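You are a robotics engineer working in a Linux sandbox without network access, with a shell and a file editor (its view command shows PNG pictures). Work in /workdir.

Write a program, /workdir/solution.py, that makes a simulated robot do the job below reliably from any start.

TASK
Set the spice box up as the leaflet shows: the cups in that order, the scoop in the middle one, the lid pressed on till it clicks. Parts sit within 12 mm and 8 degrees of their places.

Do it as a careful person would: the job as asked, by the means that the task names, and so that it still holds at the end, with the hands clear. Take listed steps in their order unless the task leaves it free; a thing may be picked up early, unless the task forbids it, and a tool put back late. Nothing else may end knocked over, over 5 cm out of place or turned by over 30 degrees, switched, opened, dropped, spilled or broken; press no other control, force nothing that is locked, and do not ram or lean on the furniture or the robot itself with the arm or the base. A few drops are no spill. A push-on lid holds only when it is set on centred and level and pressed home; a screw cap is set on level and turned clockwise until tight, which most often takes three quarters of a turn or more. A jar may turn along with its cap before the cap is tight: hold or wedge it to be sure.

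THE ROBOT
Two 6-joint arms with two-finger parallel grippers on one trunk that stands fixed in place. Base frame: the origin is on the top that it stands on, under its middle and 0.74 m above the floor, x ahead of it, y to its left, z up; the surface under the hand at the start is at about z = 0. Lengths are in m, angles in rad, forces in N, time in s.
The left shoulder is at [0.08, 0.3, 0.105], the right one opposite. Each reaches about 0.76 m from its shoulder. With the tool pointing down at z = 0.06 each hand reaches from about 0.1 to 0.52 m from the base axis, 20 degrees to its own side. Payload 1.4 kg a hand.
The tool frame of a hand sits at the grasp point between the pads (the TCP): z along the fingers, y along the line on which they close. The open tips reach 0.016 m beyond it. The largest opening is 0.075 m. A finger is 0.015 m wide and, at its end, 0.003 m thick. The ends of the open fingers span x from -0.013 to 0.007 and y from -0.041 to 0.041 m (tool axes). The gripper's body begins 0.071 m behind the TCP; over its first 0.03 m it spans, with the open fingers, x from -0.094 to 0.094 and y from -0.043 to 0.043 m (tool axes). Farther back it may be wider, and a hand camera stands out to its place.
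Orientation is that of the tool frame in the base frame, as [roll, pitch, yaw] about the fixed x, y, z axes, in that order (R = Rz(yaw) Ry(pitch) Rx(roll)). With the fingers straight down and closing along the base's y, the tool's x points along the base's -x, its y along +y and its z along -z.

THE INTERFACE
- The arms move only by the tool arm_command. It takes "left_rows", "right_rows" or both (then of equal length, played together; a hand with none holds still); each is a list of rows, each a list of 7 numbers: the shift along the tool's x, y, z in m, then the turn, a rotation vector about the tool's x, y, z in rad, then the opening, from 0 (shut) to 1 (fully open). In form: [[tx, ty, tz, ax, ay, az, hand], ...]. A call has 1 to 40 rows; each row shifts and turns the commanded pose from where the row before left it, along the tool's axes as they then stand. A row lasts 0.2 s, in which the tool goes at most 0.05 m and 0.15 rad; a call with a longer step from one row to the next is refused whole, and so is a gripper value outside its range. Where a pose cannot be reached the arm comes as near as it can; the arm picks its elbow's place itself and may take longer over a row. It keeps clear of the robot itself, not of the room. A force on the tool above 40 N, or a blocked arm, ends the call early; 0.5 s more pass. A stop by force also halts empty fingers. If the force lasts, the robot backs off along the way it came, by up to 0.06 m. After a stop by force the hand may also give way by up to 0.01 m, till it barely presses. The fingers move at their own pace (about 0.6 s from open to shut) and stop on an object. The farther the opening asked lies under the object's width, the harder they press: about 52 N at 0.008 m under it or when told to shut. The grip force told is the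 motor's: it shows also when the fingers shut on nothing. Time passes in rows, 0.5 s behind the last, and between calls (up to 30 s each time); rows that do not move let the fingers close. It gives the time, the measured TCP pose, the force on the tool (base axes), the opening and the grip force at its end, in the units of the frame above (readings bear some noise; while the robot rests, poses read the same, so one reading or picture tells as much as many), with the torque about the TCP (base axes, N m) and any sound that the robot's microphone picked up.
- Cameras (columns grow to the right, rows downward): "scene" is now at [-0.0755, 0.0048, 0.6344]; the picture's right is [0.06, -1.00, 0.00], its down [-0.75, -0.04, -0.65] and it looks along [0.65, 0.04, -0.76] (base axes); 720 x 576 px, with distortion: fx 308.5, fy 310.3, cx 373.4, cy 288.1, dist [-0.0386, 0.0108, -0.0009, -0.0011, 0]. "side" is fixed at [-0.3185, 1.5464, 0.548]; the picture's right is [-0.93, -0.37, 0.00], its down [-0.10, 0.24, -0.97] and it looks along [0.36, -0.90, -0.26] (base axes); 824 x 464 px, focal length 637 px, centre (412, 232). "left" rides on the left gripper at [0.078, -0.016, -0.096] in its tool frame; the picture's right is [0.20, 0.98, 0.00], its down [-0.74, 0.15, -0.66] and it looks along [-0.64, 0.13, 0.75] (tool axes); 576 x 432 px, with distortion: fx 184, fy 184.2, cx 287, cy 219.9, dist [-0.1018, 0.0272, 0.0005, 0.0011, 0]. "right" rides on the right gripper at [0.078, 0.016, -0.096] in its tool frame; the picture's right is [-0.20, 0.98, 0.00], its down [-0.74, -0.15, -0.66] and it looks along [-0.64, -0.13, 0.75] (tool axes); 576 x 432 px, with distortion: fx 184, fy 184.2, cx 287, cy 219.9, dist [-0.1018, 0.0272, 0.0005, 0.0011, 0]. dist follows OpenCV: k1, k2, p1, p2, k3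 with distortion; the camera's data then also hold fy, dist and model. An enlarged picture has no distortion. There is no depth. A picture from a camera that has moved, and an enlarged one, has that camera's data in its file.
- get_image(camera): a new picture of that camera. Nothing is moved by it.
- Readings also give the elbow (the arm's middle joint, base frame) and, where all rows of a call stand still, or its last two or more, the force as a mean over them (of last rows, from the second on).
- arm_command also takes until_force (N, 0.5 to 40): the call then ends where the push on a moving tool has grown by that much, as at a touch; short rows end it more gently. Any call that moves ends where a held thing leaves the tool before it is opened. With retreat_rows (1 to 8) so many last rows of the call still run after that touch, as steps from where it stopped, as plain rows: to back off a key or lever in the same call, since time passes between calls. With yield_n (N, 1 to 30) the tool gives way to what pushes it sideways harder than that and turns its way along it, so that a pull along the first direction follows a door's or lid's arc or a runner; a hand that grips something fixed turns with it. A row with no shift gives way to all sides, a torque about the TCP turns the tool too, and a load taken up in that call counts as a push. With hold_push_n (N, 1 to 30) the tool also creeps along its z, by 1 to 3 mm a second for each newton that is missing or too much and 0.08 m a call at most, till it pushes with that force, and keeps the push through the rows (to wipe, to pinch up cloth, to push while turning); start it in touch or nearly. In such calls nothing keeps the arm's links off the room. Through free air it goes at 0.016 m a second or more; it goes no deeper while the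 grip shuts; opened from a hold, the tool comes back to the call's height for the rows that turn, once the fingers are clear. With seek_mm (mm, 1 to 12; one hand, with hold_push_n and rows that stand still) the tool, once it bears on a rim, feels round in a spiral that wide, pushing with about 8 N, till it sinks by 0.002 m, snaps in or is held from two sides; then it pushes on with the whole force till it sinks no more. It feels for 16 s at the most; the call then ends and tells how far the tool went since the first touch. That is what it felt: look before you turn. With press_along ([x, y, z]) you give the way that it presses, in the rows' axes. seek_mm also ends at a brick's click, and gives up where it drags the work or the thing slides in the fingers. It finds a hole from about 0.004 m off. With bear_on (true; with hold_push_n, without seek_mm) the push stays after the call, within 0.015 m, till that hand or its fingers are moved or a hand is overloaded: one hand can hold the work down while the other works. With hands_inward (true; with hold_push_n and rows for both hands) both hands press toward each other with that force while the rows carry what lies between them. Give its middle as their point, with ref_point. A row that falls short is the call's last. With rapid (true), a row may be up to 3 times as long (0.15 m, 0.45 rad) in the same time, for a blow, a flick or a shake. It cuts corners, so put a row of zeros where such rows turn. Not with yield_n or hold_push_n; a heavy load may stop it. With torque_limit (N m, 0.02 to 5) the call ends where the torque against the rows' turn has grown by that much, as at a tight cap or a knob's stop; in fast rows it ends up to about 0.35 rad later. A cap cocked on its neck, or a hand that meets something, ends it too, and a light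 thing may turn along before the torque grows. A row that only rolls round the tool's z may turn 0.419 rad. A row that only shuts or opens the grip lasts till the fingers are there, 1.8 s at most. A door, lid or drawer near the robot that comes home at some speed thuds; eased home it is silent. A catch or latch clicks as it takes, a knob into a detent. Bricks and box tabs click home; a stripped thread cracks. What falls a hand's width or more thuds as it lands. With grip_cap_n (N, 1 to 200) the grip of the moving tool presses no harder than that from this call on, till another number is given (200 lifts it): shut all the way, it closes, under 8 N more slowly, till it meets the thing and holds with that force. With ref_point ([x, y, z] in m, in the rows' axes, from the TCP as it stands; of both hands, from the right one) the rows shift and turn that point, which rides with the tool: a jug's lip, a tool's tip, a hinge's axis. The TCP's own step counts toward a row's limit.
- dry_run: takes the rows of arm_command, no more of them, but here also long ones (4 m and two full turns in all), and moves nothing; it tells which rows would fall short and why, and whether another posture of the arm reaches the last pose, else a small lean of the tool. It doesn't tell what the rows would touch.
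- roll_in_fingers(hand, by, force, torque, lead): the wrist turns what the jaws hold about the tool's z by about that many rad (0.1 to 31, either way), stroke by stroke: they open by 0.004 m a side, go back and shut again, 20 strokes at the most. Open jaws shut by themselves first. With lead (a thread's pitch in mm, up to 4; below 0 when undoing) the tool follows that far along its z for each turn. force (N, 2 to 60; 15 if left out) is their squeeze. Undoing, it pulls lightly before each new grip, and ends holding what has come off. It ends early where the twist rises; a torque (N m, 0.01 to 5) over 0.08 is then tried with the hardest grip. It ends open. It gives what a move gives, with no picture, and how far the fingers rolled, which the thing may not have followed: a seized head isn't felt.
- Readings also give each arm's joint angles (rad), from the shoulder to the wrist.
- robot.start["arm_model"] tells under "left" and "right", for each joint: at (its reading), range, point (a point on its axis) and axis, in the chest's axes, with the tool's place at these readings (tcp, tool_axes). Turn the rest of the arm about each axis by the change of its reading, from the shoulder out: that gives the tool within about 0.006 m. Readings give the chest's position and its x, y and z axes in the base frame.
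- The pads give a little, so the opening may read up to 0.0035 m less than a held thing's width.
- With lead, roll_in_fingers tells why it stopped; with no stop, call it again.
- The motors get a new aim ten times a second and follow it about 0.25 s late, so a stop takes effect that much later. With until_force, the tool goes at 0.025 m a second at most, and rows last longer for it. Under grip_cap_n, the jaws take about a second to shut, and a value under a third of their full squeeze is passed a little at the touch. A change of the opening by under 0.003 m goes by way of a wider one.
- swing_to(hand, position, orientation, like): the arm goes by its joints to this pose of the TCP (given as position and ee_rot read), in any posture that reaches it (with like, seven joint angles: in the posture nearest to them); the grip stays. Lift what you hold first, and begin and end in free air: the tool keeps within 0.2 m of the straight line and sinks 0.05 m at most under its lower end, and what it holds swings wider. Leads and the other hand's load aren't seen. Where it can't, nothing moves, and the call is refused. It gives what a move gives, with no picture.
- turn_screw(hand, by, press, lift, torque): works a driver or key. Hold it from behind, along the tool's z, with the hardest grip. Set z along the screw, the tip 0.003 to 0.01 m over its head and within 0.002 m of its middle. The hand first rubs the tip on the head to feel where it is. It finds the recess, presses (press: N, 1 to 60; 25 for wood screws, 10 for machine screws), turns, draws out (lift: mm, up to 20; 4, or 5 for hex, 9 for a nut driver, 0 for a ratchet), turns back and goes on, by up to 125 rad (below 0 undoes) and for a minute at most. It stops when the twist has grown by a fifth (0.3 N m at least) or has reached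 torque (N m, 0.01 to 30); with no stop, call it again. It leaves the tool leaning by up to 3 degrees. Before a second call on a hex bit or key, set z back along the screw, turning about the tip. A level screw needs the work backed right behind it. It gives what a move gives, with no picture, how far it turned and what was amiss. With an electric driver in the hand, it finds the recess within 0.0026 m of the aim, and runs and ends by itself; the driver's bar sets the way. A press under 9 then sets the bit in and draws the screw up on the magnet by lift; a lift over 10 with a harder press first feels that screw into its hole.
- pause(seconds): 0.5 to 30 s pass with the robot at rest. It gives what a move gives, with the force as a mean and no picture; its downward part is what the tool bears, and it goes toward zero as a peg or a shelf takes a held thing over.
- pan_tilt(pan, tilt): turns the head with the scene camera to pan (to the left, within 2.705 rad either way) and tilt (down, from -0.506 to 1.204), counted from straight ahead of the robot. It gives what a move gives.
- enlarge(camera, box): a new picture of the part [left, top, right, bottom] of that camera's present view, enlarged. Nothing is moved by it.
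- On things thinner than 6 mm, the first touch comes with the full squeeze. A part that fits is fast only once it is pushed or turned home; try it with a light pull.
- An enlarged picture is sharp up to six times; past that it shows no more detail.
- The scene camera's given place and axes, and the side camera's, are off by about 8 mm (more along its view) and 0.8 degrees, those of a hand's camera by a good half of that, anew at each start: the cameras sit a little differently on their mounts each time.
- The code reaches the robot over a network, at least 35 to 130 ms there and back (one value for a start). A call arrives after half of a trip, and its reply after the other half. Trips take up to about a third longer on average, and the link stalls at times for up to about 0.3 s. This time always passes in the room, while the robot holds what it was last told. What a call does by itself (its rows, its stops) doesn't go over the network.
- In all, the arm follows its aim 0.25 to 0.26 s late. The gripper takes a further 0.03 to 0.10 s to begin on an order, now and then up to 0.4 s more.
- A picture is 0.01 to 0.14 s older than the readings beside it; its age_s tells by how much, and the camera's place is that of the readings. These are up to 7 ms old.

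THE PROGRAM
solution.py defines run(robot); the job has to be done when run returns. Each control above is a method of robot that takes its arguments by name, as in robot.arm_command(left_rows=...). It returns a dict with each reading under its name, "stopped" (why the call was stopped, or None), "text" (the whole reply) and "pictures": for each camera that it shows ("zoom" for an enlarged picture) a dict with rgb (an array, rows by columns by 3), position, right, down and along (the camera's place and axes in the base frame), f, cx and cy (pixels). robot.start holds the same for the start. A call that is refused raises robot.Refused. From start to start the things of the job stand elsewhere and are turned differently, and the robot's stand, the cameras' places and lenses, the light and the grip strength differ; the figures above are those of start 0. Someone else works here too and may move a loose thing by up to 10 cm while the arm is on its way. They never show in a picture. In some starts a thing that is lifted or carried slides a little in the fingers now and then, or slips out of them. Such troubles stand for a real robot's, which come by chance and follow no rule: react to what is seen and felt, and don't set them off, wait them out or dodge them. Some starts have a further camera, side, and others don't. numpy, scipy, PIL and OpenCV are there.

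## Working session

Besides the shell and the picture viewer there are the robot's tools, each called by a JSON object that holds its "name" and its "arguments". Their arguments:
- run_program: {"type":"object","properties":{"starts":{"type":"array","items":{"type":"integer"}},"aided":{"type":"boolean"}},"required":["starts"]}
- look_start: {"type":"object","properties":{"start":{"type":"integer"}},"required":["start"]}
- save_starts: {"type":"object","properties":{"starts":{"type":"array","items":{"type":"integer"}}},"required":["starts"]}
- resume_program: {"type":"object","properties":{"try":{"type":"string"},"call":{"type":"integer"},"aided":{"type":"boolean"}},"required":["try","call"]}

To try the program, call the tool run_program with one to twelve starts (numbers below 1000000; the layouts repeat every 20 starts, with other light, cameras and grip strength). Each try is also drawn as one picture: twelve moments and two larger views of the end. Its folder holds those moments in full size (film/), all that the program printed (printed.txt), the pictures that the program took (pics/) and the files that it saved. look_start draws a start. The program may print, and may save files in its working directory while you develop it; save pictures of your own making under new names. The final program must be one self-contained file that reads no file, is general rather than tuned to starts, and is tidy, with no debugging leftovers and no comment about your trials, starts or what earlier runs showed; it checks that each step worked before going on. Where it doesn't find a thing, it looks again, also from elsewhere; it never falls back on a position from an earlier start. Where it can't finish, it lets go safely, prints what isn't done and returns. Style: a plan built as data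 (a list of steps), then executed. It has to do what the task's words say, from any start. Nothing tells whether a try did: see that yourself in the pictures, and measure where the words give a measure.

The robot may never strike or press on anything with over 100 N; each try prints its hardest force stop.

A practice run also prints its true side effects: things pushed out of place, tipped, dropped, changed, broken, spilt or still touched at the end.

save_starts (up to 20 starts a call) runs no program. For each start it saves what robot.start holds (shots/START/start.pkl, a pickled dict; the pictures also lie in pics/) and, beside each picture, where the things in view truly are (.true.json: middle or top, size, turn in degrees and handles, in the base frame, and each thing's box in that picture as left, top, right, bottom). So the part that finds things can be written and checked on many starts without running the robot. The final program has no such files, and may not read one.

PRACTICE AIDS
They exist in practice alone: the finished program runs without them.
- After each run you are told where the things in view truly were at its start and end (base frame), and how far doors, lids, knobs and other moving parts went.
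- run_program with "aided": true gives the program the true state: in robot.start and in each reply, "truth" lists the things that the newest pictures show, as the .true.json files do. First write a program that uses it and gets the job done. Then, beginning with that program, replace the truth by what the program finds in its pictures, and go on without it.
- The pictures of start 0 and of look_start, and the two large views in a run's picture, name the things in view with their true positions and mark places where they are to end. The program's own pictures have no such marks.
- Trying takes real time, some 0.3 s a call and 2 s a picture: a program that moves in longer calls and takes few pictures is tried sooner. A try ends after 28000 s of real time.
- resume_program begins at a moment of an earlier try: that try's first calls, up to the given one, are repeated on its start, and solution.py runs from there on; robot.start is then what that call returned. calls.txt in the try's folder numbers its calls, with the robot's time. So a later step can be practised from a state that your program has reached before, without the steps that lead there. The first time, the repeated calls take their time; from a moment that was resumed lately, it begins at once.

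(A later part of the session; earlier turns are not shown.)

```bash
cd /workdir && cat src/a_head.py src/d_plan.py
```

```text
"""Sets up the spice box as its leaflet shows: seven cups, the scoop, the lid.

The head camera finds the things.  Every grip and every placing is then steered
with the hand's camera, which measures the rims of cups and tin against the
fingertips, so that the errors of the arm's own readings drop out.
"""
import functools
import heapq
import itertools
import re
from collections import Counter, namedtuple

import cv2
import numpy as np
from scipy.optimize import linear_sum_assignment
from scipy.spatial.transform import Rotation

UP = np.array([0.0, 0.0, 1.0])
FINGERS_DOWN = np.diag([-1.0, 1.0, -1.0])

# The ring of cups as the leaflet shows it from above: clockwise from the far side.
MIDDLE = "turmeric"
RING = ["chilli", "coconut", "mustard", "pink salt", "cardamom", "cumin"]
CUPS = [MIDDLE] + RING

# How the spices look (red, green, blue).
COLOURS = {"turmeric": (155, 107, 31), "chilli": (120, 38, 39), "coconut": (184, 177, 172), "mustard": (30, 32, 42),
           "pink salt": (160, 108, 118), "cardamom": (84, 112, 65), "cumin": (85, 66, 50)}

# The things (m).  A rim's radius is that of the middle of its top face.
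RIM_WIDTH = 0.0015
CUP_RIM, CUP_RADIUS, CUP_HEIGHT, SPICE_DEPTH = 0.02725, 0.0278, 0.042, 0.013
TIN_RIM, TIN_INSIDE, TIN_HEIGHT, TIN_FLOOR = 0.0904, 0.0895, 0.05, 0.004
BOWL, BOWL_WALL, BOWL_TAPER, BOWL_DEPTH, BOWL_FOOT, SCOOP_HEIGHT = 0.012, 0.00105, 0.0005, 0.0075, 0.0081, 0.012
HANDLE_END, HANDLE_HALF, HANDLE_THICK, HANDLE_BEVEL = 0.0319, 0.0039, 0.0025, 0.00085
KNOB, KNOB_BEVEL, KNOB_HEAD, KNOB_NECK, KNOB_HEIGHT = 0.0159, 0.002, 0.0158, 0.0116, 0.0252
LID_RADIUS, LID_HEIGHT, LID_PROUD = 0.096, 0.037, 0.028
TRAY_FLOOR, TRAY_HEIGHT, TRAY_RIM = 0.004, 0.012, 0.006
RING_RADIUS = 0.0587
LEAFLET_HALF, LEAFLET_HEIGHT, LEAFLET_LEAN = 0.21, 0.265, 0.49

# The hand (m, rad, N).
FULL_GAP = 0.075
FINGERTIP = np.array([0.0, 0.0, 0.016])
CARRY_HEIGHT = 0.12
OPEN_GROUND = 0.44
RUN_UP = np.array([0.018, 0.014, 0.014, 0.03, 0.03, 0.03])
SETTLING_ROWS = 3
TOUCH, PRESS = 12, 28


class Trouble(Exception):
    """A step did not work out."""


# ---------------------------------------------------------------- geometry

def turn(vector):
    return cv2.Rodrigues(np.asarray(vector, float))[0]


def turn_vector(matrix):
    return Rotation.from_matrix(matrix).as_rotvec()


def unit(vector):
    vector = np.asarray(vector, float)
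    return vector / np.maximum(np.linalg.norm(vector, axis=-1, keepdims=True), 1e-12)


def length(vector):
    return float(np.linalg.norm(vector))


def wrap(angle):
    return (angle + np.pi) % (2 * np.pi) - np.pi


def heading(angle):
    return np.array([np.cos(angle), np.sin(angle), 0.0])


def bearing(vector):
    return float(np.arctan2(vector[1], vector[0]))


def at_height(point, z):
    return np.array([point[0], point[1], z])


def proper(matrix):
    u, _, vt = np.linalg.svd(matrix)
    return u @ vt


def align(a, b):
    """The least turn that takes direction a to direction b."""
    a, b = unit(a), unit(b)
    axis = np.cross(a, b)
    return turn(unit(axis) * np.arctan2(length(axis), a @ b))


def attitude(yaw, tilt, lean=0.0):
    """Tool axes: facing along yaw, the fingers tilted ahead about the line on which they close."""
    return turn([0, 0, yaw]) @ turn([0, -tilt, 0]) @ turn([lean, 0, 0]) @ FINGERS_DOWN


def attitude_angles(axes):
    yaw, pitch, lean = Rotation.from_matrix(axes @ FINGERS_DOWN).as_euler("ZYX")
    return yaw, -pitch, lean


def circle(centre, normal, radius, count=96):
    """Points of a circle and its tangents there."""
    a = unit(np.cross([0, 1, 0], normal))
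    b = np.cross(unit(normal), a)
    t = np.arange(count)[:, None] * 2 * np.pi / count
    return centre + radius * (np.cos(t) * a + np.sin(t) * b), np.cos(t) * b - np.sin(t) * a


def from_leaflet(points, leaflet):
    """How far points keep from the leaflet's board and from the room behind it."""
    x, y, z = leaflet.own(points).T
    before = z * np.sin(LEAFLET_LEAN) - x * np.cos(LEAFLET_LEAN)
    return np.maximum.reduce([before, np.abs(y) - LEAFLET_HALF, z - LEAFLET_HEIGHT]).min()


class Solid(namedtuple("Solid", "centre axes seen", defaults=(np.eye(3), 0.0))):
    """A thing's pose: the middle of its top and its axes, with the share of its edges that a picture showed."""

    @property
    def normal(self):
        return self.axes[:, 2]

    @property
    def yaw(self):
        return bearing(self.axes[:, 0])

    @property
    def slant(self):
        return float(np.arccos(min(self.axes[2, 2], 1.0)))

    def at(self, point):
        return self.centre + point @ self.axes.T

    def own(self, point):
        return (point - self.centre) @ self.axes

    def carrying(self, other):
        """A pose that is given in this one's axes, in the axes that this one is given in."""
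        return Solid(self.at(other.centre), self.axes @ other.axes, other.seen)

    def relative(self, other):
        return Solid(self.own(other.centre), self.axes.T @ other.axes, other.seen)

    def upright(self):
        return self._replace(axes=turn(self.yaw * UP))

# ---------------------------------------------------------------- choosing grips

# A way to hold a thing: the point of it that comes between the pads, and how far under that the fingertips go; the
# way that the hand faces, from the thing's x (None if it is round); where along the fingertips it is held; its width.
Grip = namedtuple("Grip", "cost point depth facing slide width opening")
# A kind of thing: how to measure it, the share of its edges that must show, its size, and the ways to hold it.
Kind = namedtuple("Kind", "find least radius height squeeze grips")
# An upright cylinder that the hand must keep off; with a bore it is a wall.
Obstacle = namedtuple("Obstacle", "top radius bore", defaults=(0.0,))
# How a hand stands to take or leave a thing.
Stance = namedtuple("Stance", "cost arm grip tilt yaw")

CUP_GRIPS = [Grip(cost, (0, 0, 0), 0.012, None, slide, 0.055, opening)
             for cost, slide, opening in ((0, 0.004, 0.072), (0.6, 0, 0.072), (1.6, -0.004, 0.072), (2, 0.002, 0.061))]
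CUP = Kind(find_cup, 0.5, CUP_RADIUS, CUP_HEIGHT, 10, CUP_GRIPS)
HANDLE_GRIPS = [Grip(0, (0.02, 0, 0), 0.006, facing, 0, 0.0075, 0.016) for facing in (np.pi, 0)]
BOWL_GRIPS = [Grip(1 + 100 * abs(slide), (0, 0, 0), 0.006, facing, slide, 0.024, 0.032)
              for facing in np.radians([180, 0, 45, -45, 135, -135]) for slide in (0, -0.004, 0.004)]
LENGTH_GRIPS = [Grip(1 + 100 * abs(slide), (0.01, 0, 0), 0.006, facing, slide, 0.044, 0.054)
                for facing in (np.pi / 2, -np.pi / 2) for slide in (0, -0.003, 0.004)]
SCOOP = Kind(find_scoop, 0.5, HANDLE_END, SCOOP_HEIGHT, 15, HANDLE_GRIPS + BOWL_GRIPS + LENGTH_GRIPS)
LID = Kind(find_knob, 0.5, KNOB, LID_HEIGHT, 50, [Grip(0, (0, 0, 0), 0.017, None, 0, 0.032, 0.055)])
KINDS = dict(dict.fromkeys(CUPS, CUP), scoop=SCOOP, lid=LID)

TILTS = sorted(np.radians([-15, -8, 0, 8, 14, 20, 25, 30, 35, 40, 45, 50, 55]), key=lambda tilt: abs(tilt - 0.33))
YAWS = np.radians(np.arange(-180, 180, 10))
WORST, COLLISION = 14, 12


def finger_points(gap):
    points = [[x, gap / 2 + max(0.003, 0.0014 + 0.16 * up, 0.4 * up - 0.006), FINGERTIP[2] - up]
              for up in (0, 0.003, 0.006, 0.009, 0.012, 0.016, 0.02, 0.026, 0.035, 0.05)
              for x in np.linspace(-0.007 - up, 0.007, 7)]
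    return np.vstack([points, np.multiply(points, [1, -1, 1])])


def body_points(gap):
    """The corners of the hand's camera, of its body and of the fingers' roots."""
    rows = [(0.086, -0.089, 0.03), (0.099, -0.105, 0.03), (0.05, -0.11, 0.03), (0.007, -0.071, 0.05), (-0.094, -0.071, 0.05)]
    rows += [(x, -0.052, gap / 2 + 0.034) for x in (0.007, -0.025, -0.06, -0.09)]
    return np.array([[x, y, z] for x, z, half in rows for y in np.linspace(-half, half, 5)])


def clearance(points, obstacles):
    """The least distance of any of the points from the obstacles."""
    if not obstacles:
        return np.inf
    tops, radii, bores = map(np.array, zip(*obstacles))
    offsets = points[:, None] - tops
    out = radial(offsets)
    return np.maximum(np.maximum(out - radii, bores - out), offsets[..., 2]).min()


def from_robot(points, arm):
    """How far points keep out of the zones round the head's post and the arms' feet in which a hand may be blocked."""
    zones = (0.0, 0.08), (arm.foot, 0.125), (arm.foot * [1, -1, 1], 0.135)
    return min(np.min(radial(points - middle)) - radius for middle, radius in zones)


def grip_tip(grip):
    return FINGERTIP + [grip.slide, 0, 0]


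def grip_point(pose, grip):
    return pose.at(np.array(grip.point)) - grip.depth * UP


class Site:
    """A thing's pose at which a hand is to take or leave it with one grip.

    Only at a site that cannot be avoided does the hand go near the robot itself, if a dry run lets it.
    """

    def __init__(self, pose, grip, gap, obstacles, leaflet, arms, cost, avoidable):
        self.point, self.grip, self.leaflet = grip_point(pose, grip), grip, leaflet
        self.fingers, self.body = finger_points(gap), body_points(gap)
        self.yaws = YAWS if grip.facing is None else [pose.yaw + grip.facing]
        self.obstacles = [obstacle for obstacle in obstacles if radial(obstacle.top - self.point) < obstacle.radius + 0.15]
        self.arms = [arm for arm in arms if radial(self.point - arm.foot) < 0.68]
        self.cost, self.avoidable, self.queues = cost, avoidable, {}
        if grip in BOWL_GRIPS:
            self.obstacles += [Obstacle(pose.at(np.array([x, 0, 0])), HANDLE_HALF - 0.002) for x in (0.016, 0.02, 0.024)]
        if grip.facing is not None:
            self.cost += (np.arcsin(pose.axes[2] @ heading(grip.facing + np.pi / 2)) / 0.13) ** 2

    def twist(self, arm, place, axes):
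        """What it costs that the wrist is rolled."""
        roll = abs(wrap(attitude_angles(axes)[0] - bearing(self.point - arm.foot)))
        return 0.3 * roll ** 2 + (max(roll - 1.8, 0) / 0.08) ** 2

    def crowding(self, arm, place, axes):
        """What it costs that fingers and hand come near other things, or near the robot."""
        fingers, body = place + self.fingers @ axes.T, place + self.body @ axes.T
        beside = min(clearance(fingers, self.obstacles), from_leaflet(fingers, self.leaflet) - 0.003)
        room = min(clearance(body, self.obstacles), from_leaflet(body, self.leaflet) + 0.01, body[:, 2].min())
        near = -from_robot(np.vstack([body, place]), arm)
        return ((max(0.004 - beside, 0) / 0.002) ** 2 + COLLISION * np.clip(-beside / 0.001, 0, 1)
                + (max(0.022 - room, 0) / 0.006) ** 2 + (max(near, 0) / 0.035) ** 2)

    def strain(self, arm, place, axes):
        """What it costs that the arm comes near the end of its reach."""
        out = heading(bearing(place - arm.foot))
        place, axes = arm.as_read(place + 0.008 * out, turn(0.05 * np.cross(UP, out)) @ axes)
        return sum((arm.chain.shortfall(place + rise * UP, axes) / allowed) ** 2 for rise, allowed in ((0, 0.02), (0.065, 0.04)))

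    def blocking(self, arm, place, axes):
        if from_robot(np.vstack([place + self.body @ axes.T, place]), arm) > 0:
            return 0.0
        nearer = place - 0.004 * heading(bearing(place - arm.foot)) - 0.006 * UP
        return 0.0 if not self.avoidable and arm.is_clear(nearer, axes) else np.inf

    def stance(self, arm, tilt, limit):
        """The least costly way for an arm to stand here with this tilt, if it costs less than limit."""
        costs = self.twist, self.crowding, self.strain, self.blocking
        queue = self.queues.setdefault((arm, tilt), [(self.cost, 0, yaw) for yaw in self.yaws])
        while arm in self.arms and queue[0][0] < limit:
            cost, stage, yaw = queue[0]
            if stage == len(costs):
                return Stance(cost, arm, self.grip, tilt, yaw)
            axes = attitude(yaw, tilt)
            cost += costs[stage](arm, self.point - axes @ grip_tip(self.grip), axes)
            heapq.heapreplace(queue, (cost, stage + 1, yaw))
        return None


def best_carry(sources, targets, limit=WORST):
    """The best stance in which to take a thing, with the cost of the whole carry.

    Sources and targets map grips to sites.  Arm and tilt stay the same, so that the thing stays upright.
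    """
    best = None
    for tilt, grip in itertools.product(TILTS, [grip for grip in sources if grip in targets]):
        cost = grip.cost + ((tilt - 0.3) / 0.35) ** 2 + (max(tilt - 0.45, 0) / 0.11) ** 2
        for arm in sources[grip].arms:
            start = sources[grip].stance(arm, tilt, limit - cost)
            end = start and targets[grip].stance(arm, tilt, limit - cost - start.cost)
            if end:
                limit = cost + start.cost + end.cost
                best = start._replace(cost=limit)
    return best
```

```bash
cd /workdir && cat src/f_work.py
```

```text
# ---------------------------------------------------------------- the work

# What is in the fingers, how it was taken, its pose in tool axes, and whether it would not go into its place so.
Load = namedtuple("Load", "name stance held awkward", defaults=(False,))

# Where the cups' rims belong, from the middle of the tin's.
SUNK = (TIN_FLOOR + CUP_HEIGHT - TIN_HEIGHT) * UP
SLOTS = {MIDDLE: SUNK, **{name: SUNK + RING_RADIUS * heading(-index * np.pi / 3) for index, name in enumerate(RING)}}
# The scoop lies across the middle cup, on the spice, its handle to the right.
SCOOP_IN_CUP = Solid(np.array([0, (HANDLE_END - BOWL) / 2, SCOOP_HEIGHT - SPICE_DEPTH]), turn(-np.pi / 2 * UP))
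# Where an arm waits: its azimuth to its own side, and its reach.  A load stays over the table.
AWAY, ACROSS, AHEAD = (2.4, 0.44), (-0.9, 0.44), (0.0, 0.22)
# Where the left and the right arm wait while the head looks, and how far the head turns.
LOOKOUTS = [(AWAY, AWAY, 0.0), (AWAY, ACROSS, 0.0), (ACROSS, AWAY, 0.0), (AWAY, AWAY, 0.4), (AWAY, AWAY, -0.4)]


class Bench:
    """The two arms and what is known of the things: their poses, and in seated those in the tin, in the tin's axes."""

    def __init__(self, robot):
        self.robot = robot
        self.arms = [Arm(robot, "left"), Arm(robot, "right")]
        self.poses, self.seated, self.spots, self.tray_rim = {}, {}, [], []
        self.leaflet, self.load, self.parked, self.spoilt = None, None, {}, []
        self.head = self.first_head = tuple(robot.start["head pan, tilt"])
        self.clicked = False

    # ------------------------------------------------------------ moving about

    def carries(self, arm):
        return self.load is not None and self.load.stance.arm is arm

    def go(self, arm, place, axes):
        stopped = arm.travel(place, axes, 0.03 if self.carries(arm) else 0.04)
        if stopped:
            raise Trouble(f"the {arm.side} arm was stopped on its way: {stopped}")

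    def rise(self, arm):
        missing = CARRY_HEIGHT - arm.tool.centre[2]
        stopped = missing > 0.004 and arm.shift(missing * UP)
        if stopped:
            raise Trouble(f"the {arm.side} arm was stopped as it rose: {stopped}")

    def park(self, arm, berth=AWAY):
        tilt, height = 0.55, 0.18
        if self.carries(arm):
            berth, tilt, height = AHEAD if berth == AWAY else berth, self.load.stance.tilt, CARRY_HEIGHT
        if self.parked.get(arm) != berth:
            yaw = berth[0] * np.sign(arm.foot[1])
            self.parked.pop(arm, None)
            self.rise(arm)
            self.go(arm, arm.foot + berth[1] * heading(yaw) + height * UP, attitude(yaw, tilt))
            self.parked[arm] = berth

    def use(self, arm):
        """Clears the way for an arm; the first time, it learns its errors from the tin."""
        for other in self.arms:
            if other is not arm:
                self.park(other)
        self.parked.pop(arm, None)
        if not arm.levelled:
            out = at_height(self.known("tin").centre - arm.foot, 0.0)
            self.go(arm, arm.foot + np.clip(length(out) - 0.07, 0.2, 0.44) * unit(out) + 0.15 * UP, attitude(bearing(out), 0.42))
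            self.sight_tin(arm, 0.05, 0.13)
            self.sight_tin(arm)

    def hover(self, stance, point):
        axes = attitude(stance.yaw, stance.tilt)
        self.use(stance.arm)
        self.go(stance.arm, at_height(point - axes @ grip_tip(stance.grip), CARRY_HEIGHT), axes)

    # ------------------------------------------------------------ seeing from the head

    def known(self, name):
        if name not in self.poses:
            raise Trouble(f"the {name} is nowhere to be seen")
        return self.poses[name]

    def survey(self):
        """Looks over the table, with the arms and the head elsewhere as long as a loose thing is missing."""
        due = KINDS if all(map(self.is_done, CUPS)) else [*CUPS, "lid"]
        things = [name for name in ["tin", *due] if not self.load or name != self.load.name]
        found, self.spots = {}, []
        for *berths, pan in LOOKOUTS:
            for arm, berth in sorted(zip(self.arms, berths), key=lambda pair: pair[1] != AWAY):
                self.park(arm, berth)
            head = self.first_head[0] + pan, self.first_head[1]
            if head != self.head:
                self.robot.pan_tilt(pan=head[0], tilt=head[1])
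                self.head = head
            look = Survey(self.robot, self.leaflet)
            self.leaflet = look.leaflet
            self.spots = self.spots or look.bare_spots()
            if "tin" not in found:
                found.update(look.tin())
            for name, pose in look.cups([name for name in things if name in CUPS]).items():
                if name not in found and all(radial(pose.centre - found[cup].centre) > 0.04 for cup in CUPS if cup in found):
                    found[name] = pose
            if "lid" in things and "lid" not in found:
                found.update(look.lid())
            if "scoop" in things and "scoop" not in found and "scoop" not in self.seated:
                found.update(look.scoop([found[name].centre for name in CUPS if name in found]))
                self.tray_rim = look.tray_rim(found["scoop"].centre) if "scoop" in found else []
            if self.leaflet and "tin" in found and all(name in found or name in self.seated for name in things):
                break
        if not self.leaflet:
            raise Trouble("the leaflet is nowhere to be seen")
        self.take_stock(found)

    def take_stock(self, found):
        """Takes over what the head found; the cups in the tin tell how the tin is turned."""
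        self.poses = dict(found)
        tin = self.known("tin")
        inside = {name: tin.relative(found[name]) for name in CUPS
                  if name in found and radial(found[name].centre - tin.centre) < TIN_INSIDE}
        turns = [heading(bearing(inside[name].centre) - bearing(self.seated[name].centre))
                 for name in RING if name in inside and name in self.seated]
        self.poses["tin"] = tin = tin._replace(axes=turn(bearing(np.sum(turns, 0)) * UP) if turns else np.eye(3))
        self.seated = {name: pose for name, pose in self.seated.items() if name not in found}
        self.seated.update({name: Solid(at_height(tin.own(found[name].centre), SUNK[2])) for name in inside})
        self.place_seated()
        log("SURVEY", *["%s %s" % (n[:4], off_truth(n, p)) for n, p in self.poses.items()], "seated", list(self.seated), "spots", len(self.spots))

    def place_seated(self):
        """Turns the tin's axes to fit the ring of cups as it stands, and gives the things in it their poses."""
        turns = [wrap(bearing(self.seated[name].centre) - bearing(SLOTS[name])) for name in RING if name in self.seated]
        ring = Solid(np.zeros(3), turn(np.mean([angle for angle in turns if abs(angle) < 0.2] or [0]) * UP))
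        self.poses["tin"] = self.poses["tin"].carrying(ring)
        self.seated = {name: ring.relative(pose) if name == "scoop" else Solid(ring.own(pose.centre))
                       for name, pose in self.seated.items()}
        self.poses.update({name: self.poses["tin"].carrying(pose) for name, pose in self.seated.items()})

    # ------------------------------------------------------------ seeing from the hand

    def sight(self, arm, name, guess, search, slant):
        """Measures a loose thing."""
        kind = KINDS[name]
        found = kind.find(arm.look(guess.centre, kind.radius + search + 0.004), guess, search, slant)
        log("  sight", name, found.seen, (found.centre - guess.centre) * 1000, np.degrees(found.normal[:2]), "z %.1f" % (1000 * found.centre[2]), "true", off_truth(name, found))
        if found.seen < kind.least or length(found.centre - guess.centre) > 2 * search:
            raise Trouble(f"the hand's camera does not find the {name} where it was")
        if kind is SCOOP:
            return found
        if found.slant > 0.2:
            raise Trouble(f"the {name} does not stand upright")
        if kind is LID:
            found = found.upright()
        on_top = found.centre[2] - self.poses[name].centre[2] > 0.025
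        return found if on_top else arm.learn(found, self.poses[name].centre)

    def seated_cups(self):
        return {name: pose.centre for name, pose in self.seated.items() if name in CUPS}

    def sight_tin(self, arm, search=0.02, slant=0.04):
        """Measures the tin and the cups in it from where all of its rim shows.  Gives the cups that showed."""
        known, cups = self.known("tin"), self.seated_cups()
        view = arm.look(known.centre, TIN_RIM + search + 0.008)
        tin = find_ring(view, known, TIN_RIM, search, 0.8 * search, slant, list(cups.values()))
        log("  sight tin", tin.seen, (tin.centre - known.centre) * 1000, np.degrees(tin.normal[:2]), np.degrees(tin.yaw))
        if tin.seen < 0.45 + 0.05 * len(cups) or tin.slant > 0.22:
            raise Trouble("the hand's camera does not find the tin where it was")
        return self.accept_tin(arm, view, tin)

    def track_tin(self, arm, around, radius):
        """Measures the tin anew from close by, with whatever rims show around a point."""
        known = self.poses["tin"]
        view = arm.look(around, radius)
        tin = find_ring(view, known, TIN_RIM, 0.008, 0.005, 0.01, list(self.seated_cups().values()), 0.004)
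        log("    track", tin.seen, (tin.centre - known.centre) * 1000, np.degrees(tin.normal[:2]), np.degrees(tin.yaw))
        if tin.seen < 0.3:
            raise Trouble("the tin is no longer under the hand")
        self.accept_tin(arm, view, tin)

    def accept_tin(self, arm, view, tin):
        shown = []
        for name, offset in self.seated_cups().items():
            cup = find_ring(view, tin.carrying(Solid(offset)), CUP_RIM, 0.007, 0.0, 0.003, trust=0.0004)
            if cup.seen > 0.38:
                self.seated[name] = Solid(at_height(tin.own(cup.centre), SUNK[2]))
                shown.append(name)
        self.poses["tin"] = arm.learn(tin, at_height(self.poses["tin"].centre, TIN_HEIGHT)).upright()
        self.place_seated()
        return shown

    def overlook(self, stance):
        self.hover(stance, self.known("tin").centre - 0.065 * heading(stance.yaw))
        return self.sight_tin(stance.arm)

    def is_held(self):
        return -0.0045 < self.load.stance.arm.gap - self.load.stance.grip.width < 0.003

    def measure_load(self):
        """Measures how the thing sits in the fingers, since it may slide, unless the camera has it edge on."""
        name, stance, held, _ = self.load
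        arm, kind = stance.arm, KINDS[name]
        if not self.is_held():
            raise Trouble(f"the {name} is not in the fingers")
        known = arm.tool.carrying(held)
        if held.own(arm.eye[0])[2] < 0.025:
            return
        found = kind.find(arm.look(known.centre, kind.radius + 0.01), known, 0.007, 0.12)
        log("    held", name, found.seen, "gap", arm.gap * 1000, (arm.tool.own(found.centre) - held.centre) * 1000, np.degrees(turn_vector(held.axes.T @ arm.tool.relative(found).axes)), "true", off_truth(name, found))
        if found.seen > (0.6 if kind is SCOOP else 0.4):
            self.load = self.load._replace(held=arm.tool.relative(found))

    # ------------------------------------------------------------ where things go

    def slot(self, name):
        """A thing's place in the tin's axes.  A cup gives way a little to those that are in."""
        if name == "lid":
            return Solid(LID_PROUD * UP)
        if name == "scoop":
            return self.seated[MIDDLE].carrying(SCOOP_IN_CUP)
        trials = SLOTS[name] + [[x, y, 0] for x in ticks(0.005, 0.00025) for y in ticks(0.005, 0.00025)]
        gaps = [TIN_INSIDE - CUP_RADIUS - radial(trials)]
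        gaps += [radial(trials - centre) - 2 * CUP_RADIUS for other, centre in self.seated_cups().items() if other != name]
        costs = 0.2 * radial(trials - SLOTS[name]) ** 2 + (np.maximum(0.0025 - np.array(gaps), 0) ** 2).sum(0)
        return Solid(trials[np.argmin(costs)])

    def is_done(self, name):
        if name == "lid":
            return self.clicked
        if name not in self.seated:
            return False
        if name == "scoop":
            miss = self.slot(name).relative(self.seated[name])
            return length(miss.centre) < 0.008 and length(turn_vector(miss.axes)) < np.radians(6)
        return radial(self.seated[name].centre - SLOTS[name]) < 0.007

    def obstacles(self, name):
        obstacles = [Obstacle(top, TRAY_RIM / 2) for top in self.tray_rim if name == "scoop"]
        for other, pose in self.poses.items():
            if other == "tin":
                obstacles.append(Obstacle(pose.centre, TIN_RIM + 0.002, TIN_INSIDE))
            elif other == "lid" != name:
                obstacles += [Obstacle(pose.centre, KNOB), Obstacle(pose.centre - KNOB_HEIGHT * UP, LID_RADIUS)]
            elif other != name:
                hollow = (name, other) == ("scoop", MIDDLE)
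                obstacles.append(Obstacle(pose.centre, KINDS[other].radius, hollow * (CUP_RIM - RIM_WIDTH / 2)))
        return obstacles

    def sites(self, name, pose, taking, grips=None, avoidable=False):
        """The sites for taking or leaving a thing.  Beside the leaflet only that side's arm goes."""
        x, y, _ = self.leaflet.own(pose.centre)
        arms, obstacles = [arm for arm in self.arms if x < -0.025 or y * arm.foot[1] > 0], self.obstacles(name)
        return {grip: Site(pose, grip, grip.opening if taking else grip.width + 0.004, obstacles, self.leaflet, arms,
                           4 * self.spoilt.count(grip) if pose is self.poses.get(name) else 0, avoidable)
                for grip in grips or KINDS[name].grips}

    def targets(self, name):
        return self.sites(name, self.known("tin").carrying(self.slot(name)), False, HANDLE_GRIPS if name == "scoop" else None)

    def rests(self, name):
        """Poses on the bare table from which a thing can be carried to its place, with the cost of that."""
        kind, targets, rests = KINDS[name], self.targets(name), []
        room = 0.012 + (LID_RADIUS if kind is LID else kind.radius)
        for spot in self.spots:
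            if (from_robot(spot, self.arms[0]) > 0.05
                    and all(radial(spot - top) > radius + room for top, radius, _ in self.obstacles(name))):
                for yaw in YAWS[::3] if kind is SCOOP else [0.0]:
                    pose = Solid(spot + (kind.height + TRAY_FLOOR / 2) * UP, turn(yaw * UP))
                    onward = best_carry(self.sites(name, pose, True, list(targets), True), targets, 8)
                    if onward:
                        rests.append((onward.cost, pose))
        return sorted(rests, key=lambda rest: rest[0])

    def plan_pickup(self, name):
        """How to take a thing: for its place if one arm can do that with ease, else for a rest on the way."""
        pose = self.known(name)
        if from_robot(pose.centre, self.arms[0]) < 0.13:
            for arm in self.arms:
                self.park(arm)
        sources = self.sites(name, pose, True)
        best = best_carry(sources, self.targets(name)) if pose.slant < 0.17 else None
        if not best or best.cost > 7:
            for onward, rest in self.rests(name):
                limit = (best.cost if best else 3 * WORST) - onward - 4
                leg = best_carry(sources, self.sites(name, rest, False, avoidable=True), limit)
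                best = leg._replace(cost=leg.cost + onward + 4) if leg else best
        if not best:
            raise Trouble(f"no grip takes the {name} on its way")
        return best

    def plan_delivery(self):
        """How to stand at the load's place, if it can be brought there as it is held."""
        name, stance, held, awkward = self.load
        site = self.targets(name).get(stance.grip)
        level = (attitude(0, stance.tilt) @ held.normal)[2] > np.cos(0.25)
        return site.stance(stance.arm, stance.tilt, WORST) if site and level and not awkward else None

    def plan_rest(self):
        """Where and how to put the load down."""
        name, stance = self.load[:2]
        best, limit = None, 3 * WORST
        for onward, rest in self.rests(name):
            site = self.sites(name, rest, False, [stance.grip], True)[stance.grip]
            end = site.stance(stance.arm, stance.tilt, limit - onward)
            if end:
                best, limit = (end, rest), end.cost + onward
        if not best:
            raise Trouble(f"there is no room to put the {name} down")
        return best

    # ------------------------------------------------------------ taking and leaving

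    def take(self, name, stance):
        """Steers the fingers round a thing, grips it and lifts it.  A scoop on top of a tray's rim gets a new plan."""
        arm, grip, kind = stance.arm, stance.grip, KINDS[name]
        tip = grip_tip(grip)
        log("TAKE", name, arm.side, "cost %.1f tilt %.0f yaw %.0f" % (stance.cost, np.degrees(stance.tilt), np.degrees(stance.yaw)), grip)
        arm.opening = max(grip.opening, 0.05) / FULL_GAP
        self.use(arm)
        self.hover(stance, grip_point(self.poses[name], grip))
        found = self.sight(arm, name, self.poses[name], 0.03, 1.3 if kind is SCOOP else 0.05)
        if kind is SCOOP and len(self.tray_rim) and found.centre[2] > TRAY_HEIGHT + 0.0085:
            self.poses[name], self.tray_rim = found, []
            return self.take(name, self.plan_pickup(name))
        for _ in range(4):
            axes = attitude(stance.yaw if grip.facing is None else found.yaw + grip.facing, stance.tilt)
            above = max(0.014, 0.05 - (axes @ (arm.eye[0] - tip))[2])
            if arm.approach(tip, grip_point(found, grip) + (grip.depth + above) * UP, axes):
                raise Trouble(f"the fingers met something over the {name}")
            found = self.sight(arm, name, found, 0.012, 0.15 if kind is SCOOP else 0.03)
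            if radial(grip_point(found, grip) - arm.tool.at(tip)) < min(0.003, 0.3 * (grip.opening - grip.width)):
                break
        self.poses[name] = found
        arm.set_gap(grip.opening)
        short = arm.lower(tip, grip_point(found, grip), axes)
        log("  down", name, "short", short * 1000, (arm.tool.at(tip) - grip_point(found, grip)) * 1000)
        if short > 0.35 * grip.depth:
            self.spoilt.append(grip)
            raise Trouble(f"the fingers met something beside the {name}")
        held = arm.tool.relative(found)
        if grip.facing is not None:
            held = held._replace(axes=align(held.axes @ heading(grip.facing + np.pi / 2), [0, 1, 0]) @ held.axes)
        held = held._replace(centre=held.centre - held.at(np.array(grip.point)) * [0, 1, 0])
        arm.set_gap(0.0, grip_cap_n=kind.squeeze)
        self.load = Load(name, stance, held)
        self.spoilt.append(grip)
        self.measure_load()
        self.seated.pop(name, None)
        del self.poses[name]
        self.rise(arm)
        self.spoilt = []

    def load_pose(self):
        return self.load.stance.arm.tool.carrying(self.load.held)

    def bearing_load(self, stance, yaw):
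        """The tool's axes that hold the load level (and turned to yaw, unless it is round), and its foot in them."""
        name, held = self.load.name, self.load.held
        axes = attitude(stance.yaw, stance.tilt)
        if (axes @ held.normal)[2] > np.cos(0.25):
            axes = align(axes @ held.normal, UP) @ axes
        if stance.grip.facing is not None:
            axes = turn((yaw - bearing(axes @ held.axes[:, 0])) * UP) @ axes
        return axes, held.centre - KINDS[name].height * axes.T @ UP

    def let_go(self):
        arm = self.load.stance.arm
        arm.set_gap(arm.gap + 0.006)
        self.load = None
        self.rise(arm)

    def set_down(self, stance, rest):
        """Lowers the load on the bare table till it touches."""
        name, arm = self.load.name, stance.arm
        log("REST", name, rest.centre, np.degrees(rest.yaw), np.degrees(stance.yaw))
        self.hover(stance, grip_point(rest, stance.grip))
        self.measure_load()
        axes, foot = self.bearing_load(stance, rest.yaw)
        if arm.approach(foot, at_height(rest.centre, 0.025), axes):
            raise Trouble(f"the {name} met something over the table")
        short = arm.lower(foot, at_height(rest.centre, -0.015), axes)
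        log("  touch at", short * 1000 - 15, arm.force, off_truth(name, self.load_pose()))
        if not self.is_held() or short > 0.03:
            raise Trouble(f"the {name} did not come down on the table")
        pose = self.load_pose().upright()
        self.poses[name] = pose._replace(centre=at_height(pose.centre, rest.centre[2]))
        self.let_go()

    def line_up(self, stance):
        """Brings the load just over its place in the tin, measuring both after each move."""
        name, arm = self.load.name, stance.arm
        for _ in range(6):
            tin, goal = self.poses["tin"], self.poses["tin"].carrying(self.slot(name))
            axes, foot = self.bearing_load(stance, goal.yaw)
            if arm.approach(foot, at_height(goal.centre, tin.centre[2] + 0.009), axes):
                raise Trouble(f"the {name} met something over the tin")
            self.measure_load()
            self.track_tin(arm, goal.centre - 0.03 * heading(stance.yaw) * (name != "lid"), 0.11 if name == "lid" else 0.075)
            goal, pose = self.poses["tin"].carrying(self.slot(name)), self.load_pose()
            miss = radial(pose.at(-KINDS[name].height * UP) - goal.centre)
            log("  line", name, (pose.at(-KINDS[name].height * UP) - at_height(goal.centre, self.poses["tin"].centre[2])) * 1000, "slant", np.degrees(pose.slant), "true", in_tin(name))
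            if miss < 0.0011 and pose.slant < 0.03:
                return
        if miss > 0.0025:
            raise Trouble(f"the {name} does not come over its place")

    def lower_load(self, stance):
        """Lowers the load into its place.  Gives by how much it stays short."""
        name = self.load.name
        goal = self.poses["tin"].carrying(self.slot(name))
        axes, foot = self.bearing_load(stance, goal.yaw)
        short = stance.arm.lower(foot, goal.centre - KINDS[name].height * UP, axes)
        log("  lowered", name, "short", short * 1000, stance.arm.force, "true", in_tin(name))
        if not self.is_held():
            raise Trouble(f"the {name} is not in the fingers")
        return short

    def seat(self, stance, slack):
        """Lines the load up and lowers it; where it stays more than slack (m) short, it is lined up anew."""
        self.overlook(stance)
        self.measure_load()
        for allowed in slack:
            self.line_up(stance)
            if self.lower_load(stance) < allowed:
                return
            foot = self.load_pose().at(-KINDS[self.load.name].height * UP)
            stance.arm.shift((self.poses["tin"].centre[2] + 0.012 - foot[2]) * UP)
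            self.measure_load()
        self.load = self.load._replace(awkward=True)
        raise Trouble(f"the {self.load.name} does not go down into its place")

    def leave_cup(self, stance):
        name = self.load.name
        self.seat(stance, (0.005, 0.015, 0.015))
        self.seated[name] = Solid(at_height(self.poses["tin"].own(self.load_pose().centre), SUNK[2]))
        self.let_go()
        if name not in self.overlook(stance):
            del self.seated[name]
            raise Trouble(f"the {name} does not show in its place")
        log("  SEATED", name, (self.seated[name].centre - SLOTS[name]) * 1000, "true", in_tin(name))

    def leave_scoop(self, stance):
        self.seat(stance, (0.004, 0.004, 0.006))
        self.seated["scoop"] = self.poses["tin"].relative(self.load_pose())
        self.let_go()
        stance.arm.opening = 1.0
        self.overlook(stance)
        del self.seated["scoop"]
        found = self.sight(stance.arm, "scoop", self.poses["scoop"], 0.008, 0.4)
        self.seated["scoop"] = self.poses["tin"].relative(found)
        self.place_seated()
        miss = self.slot("scoop").relative(self.seated["scoop"])
        log("  SEATED scoop", miss.centre * 1000, np.degrees(turn_vector(miss.axes)), "true", in_tin("scoop"))

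    def leave_lid(self, stance):
        arm = stance.arm
        arm.sounds = ""
        self.seat(stance, (0.006, 0.006, 0.006))
        if not arm.press():
            raise Trouble("the lid does not click")
        self.clicked = True
        self.let_go()
        self.overlook(stance)

    def put(self, name, leave):
        """Carries a thing to its place in the tin, by way of a rest where one grip cannot do it all."""
        if name not in self.poses and not self.load:
            self.survey()
        for _ in range(4):
            if not self.load:
                self.take(name, self.plan_pickup(name))
            stance = self.plan_delivery() if self.load.name == name else None
            if stance:
                log("DELIVER", name, "cost %.1f yaw %.0f" % (stance.cost, np.degrees(stance.yaw)))
                leave(self, stance)
                break
            self.set_down(*self.plan_rest())
        if not self.is_done(name):
            raise Trouble(f"the {name} is not in its place")

    def take_bearings(self):
        """Frees the hands, unless one holds a thing well, and looks at everything anew."""
        if self.load and not self.is_held():
            self.seated.pop(self.load.name, None)
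            self.load = None
        for arm in self.arms:
            if not self.carries(arm) and arm not in self.parked:
                arm.set_gap(arm.gap + 0.006)
        for arm in self.arms:
            if not (arm.calibrated or self.carries(arm) or arm.calibrate()):
                self.park(arm, AHEAD)
                arm.calibrate()
        self.survey()

    def free_hands(self):
        """Puts down what is still held."""
        if self.load and self.is_held():
            self.set_down(*self.plan_rest())
```

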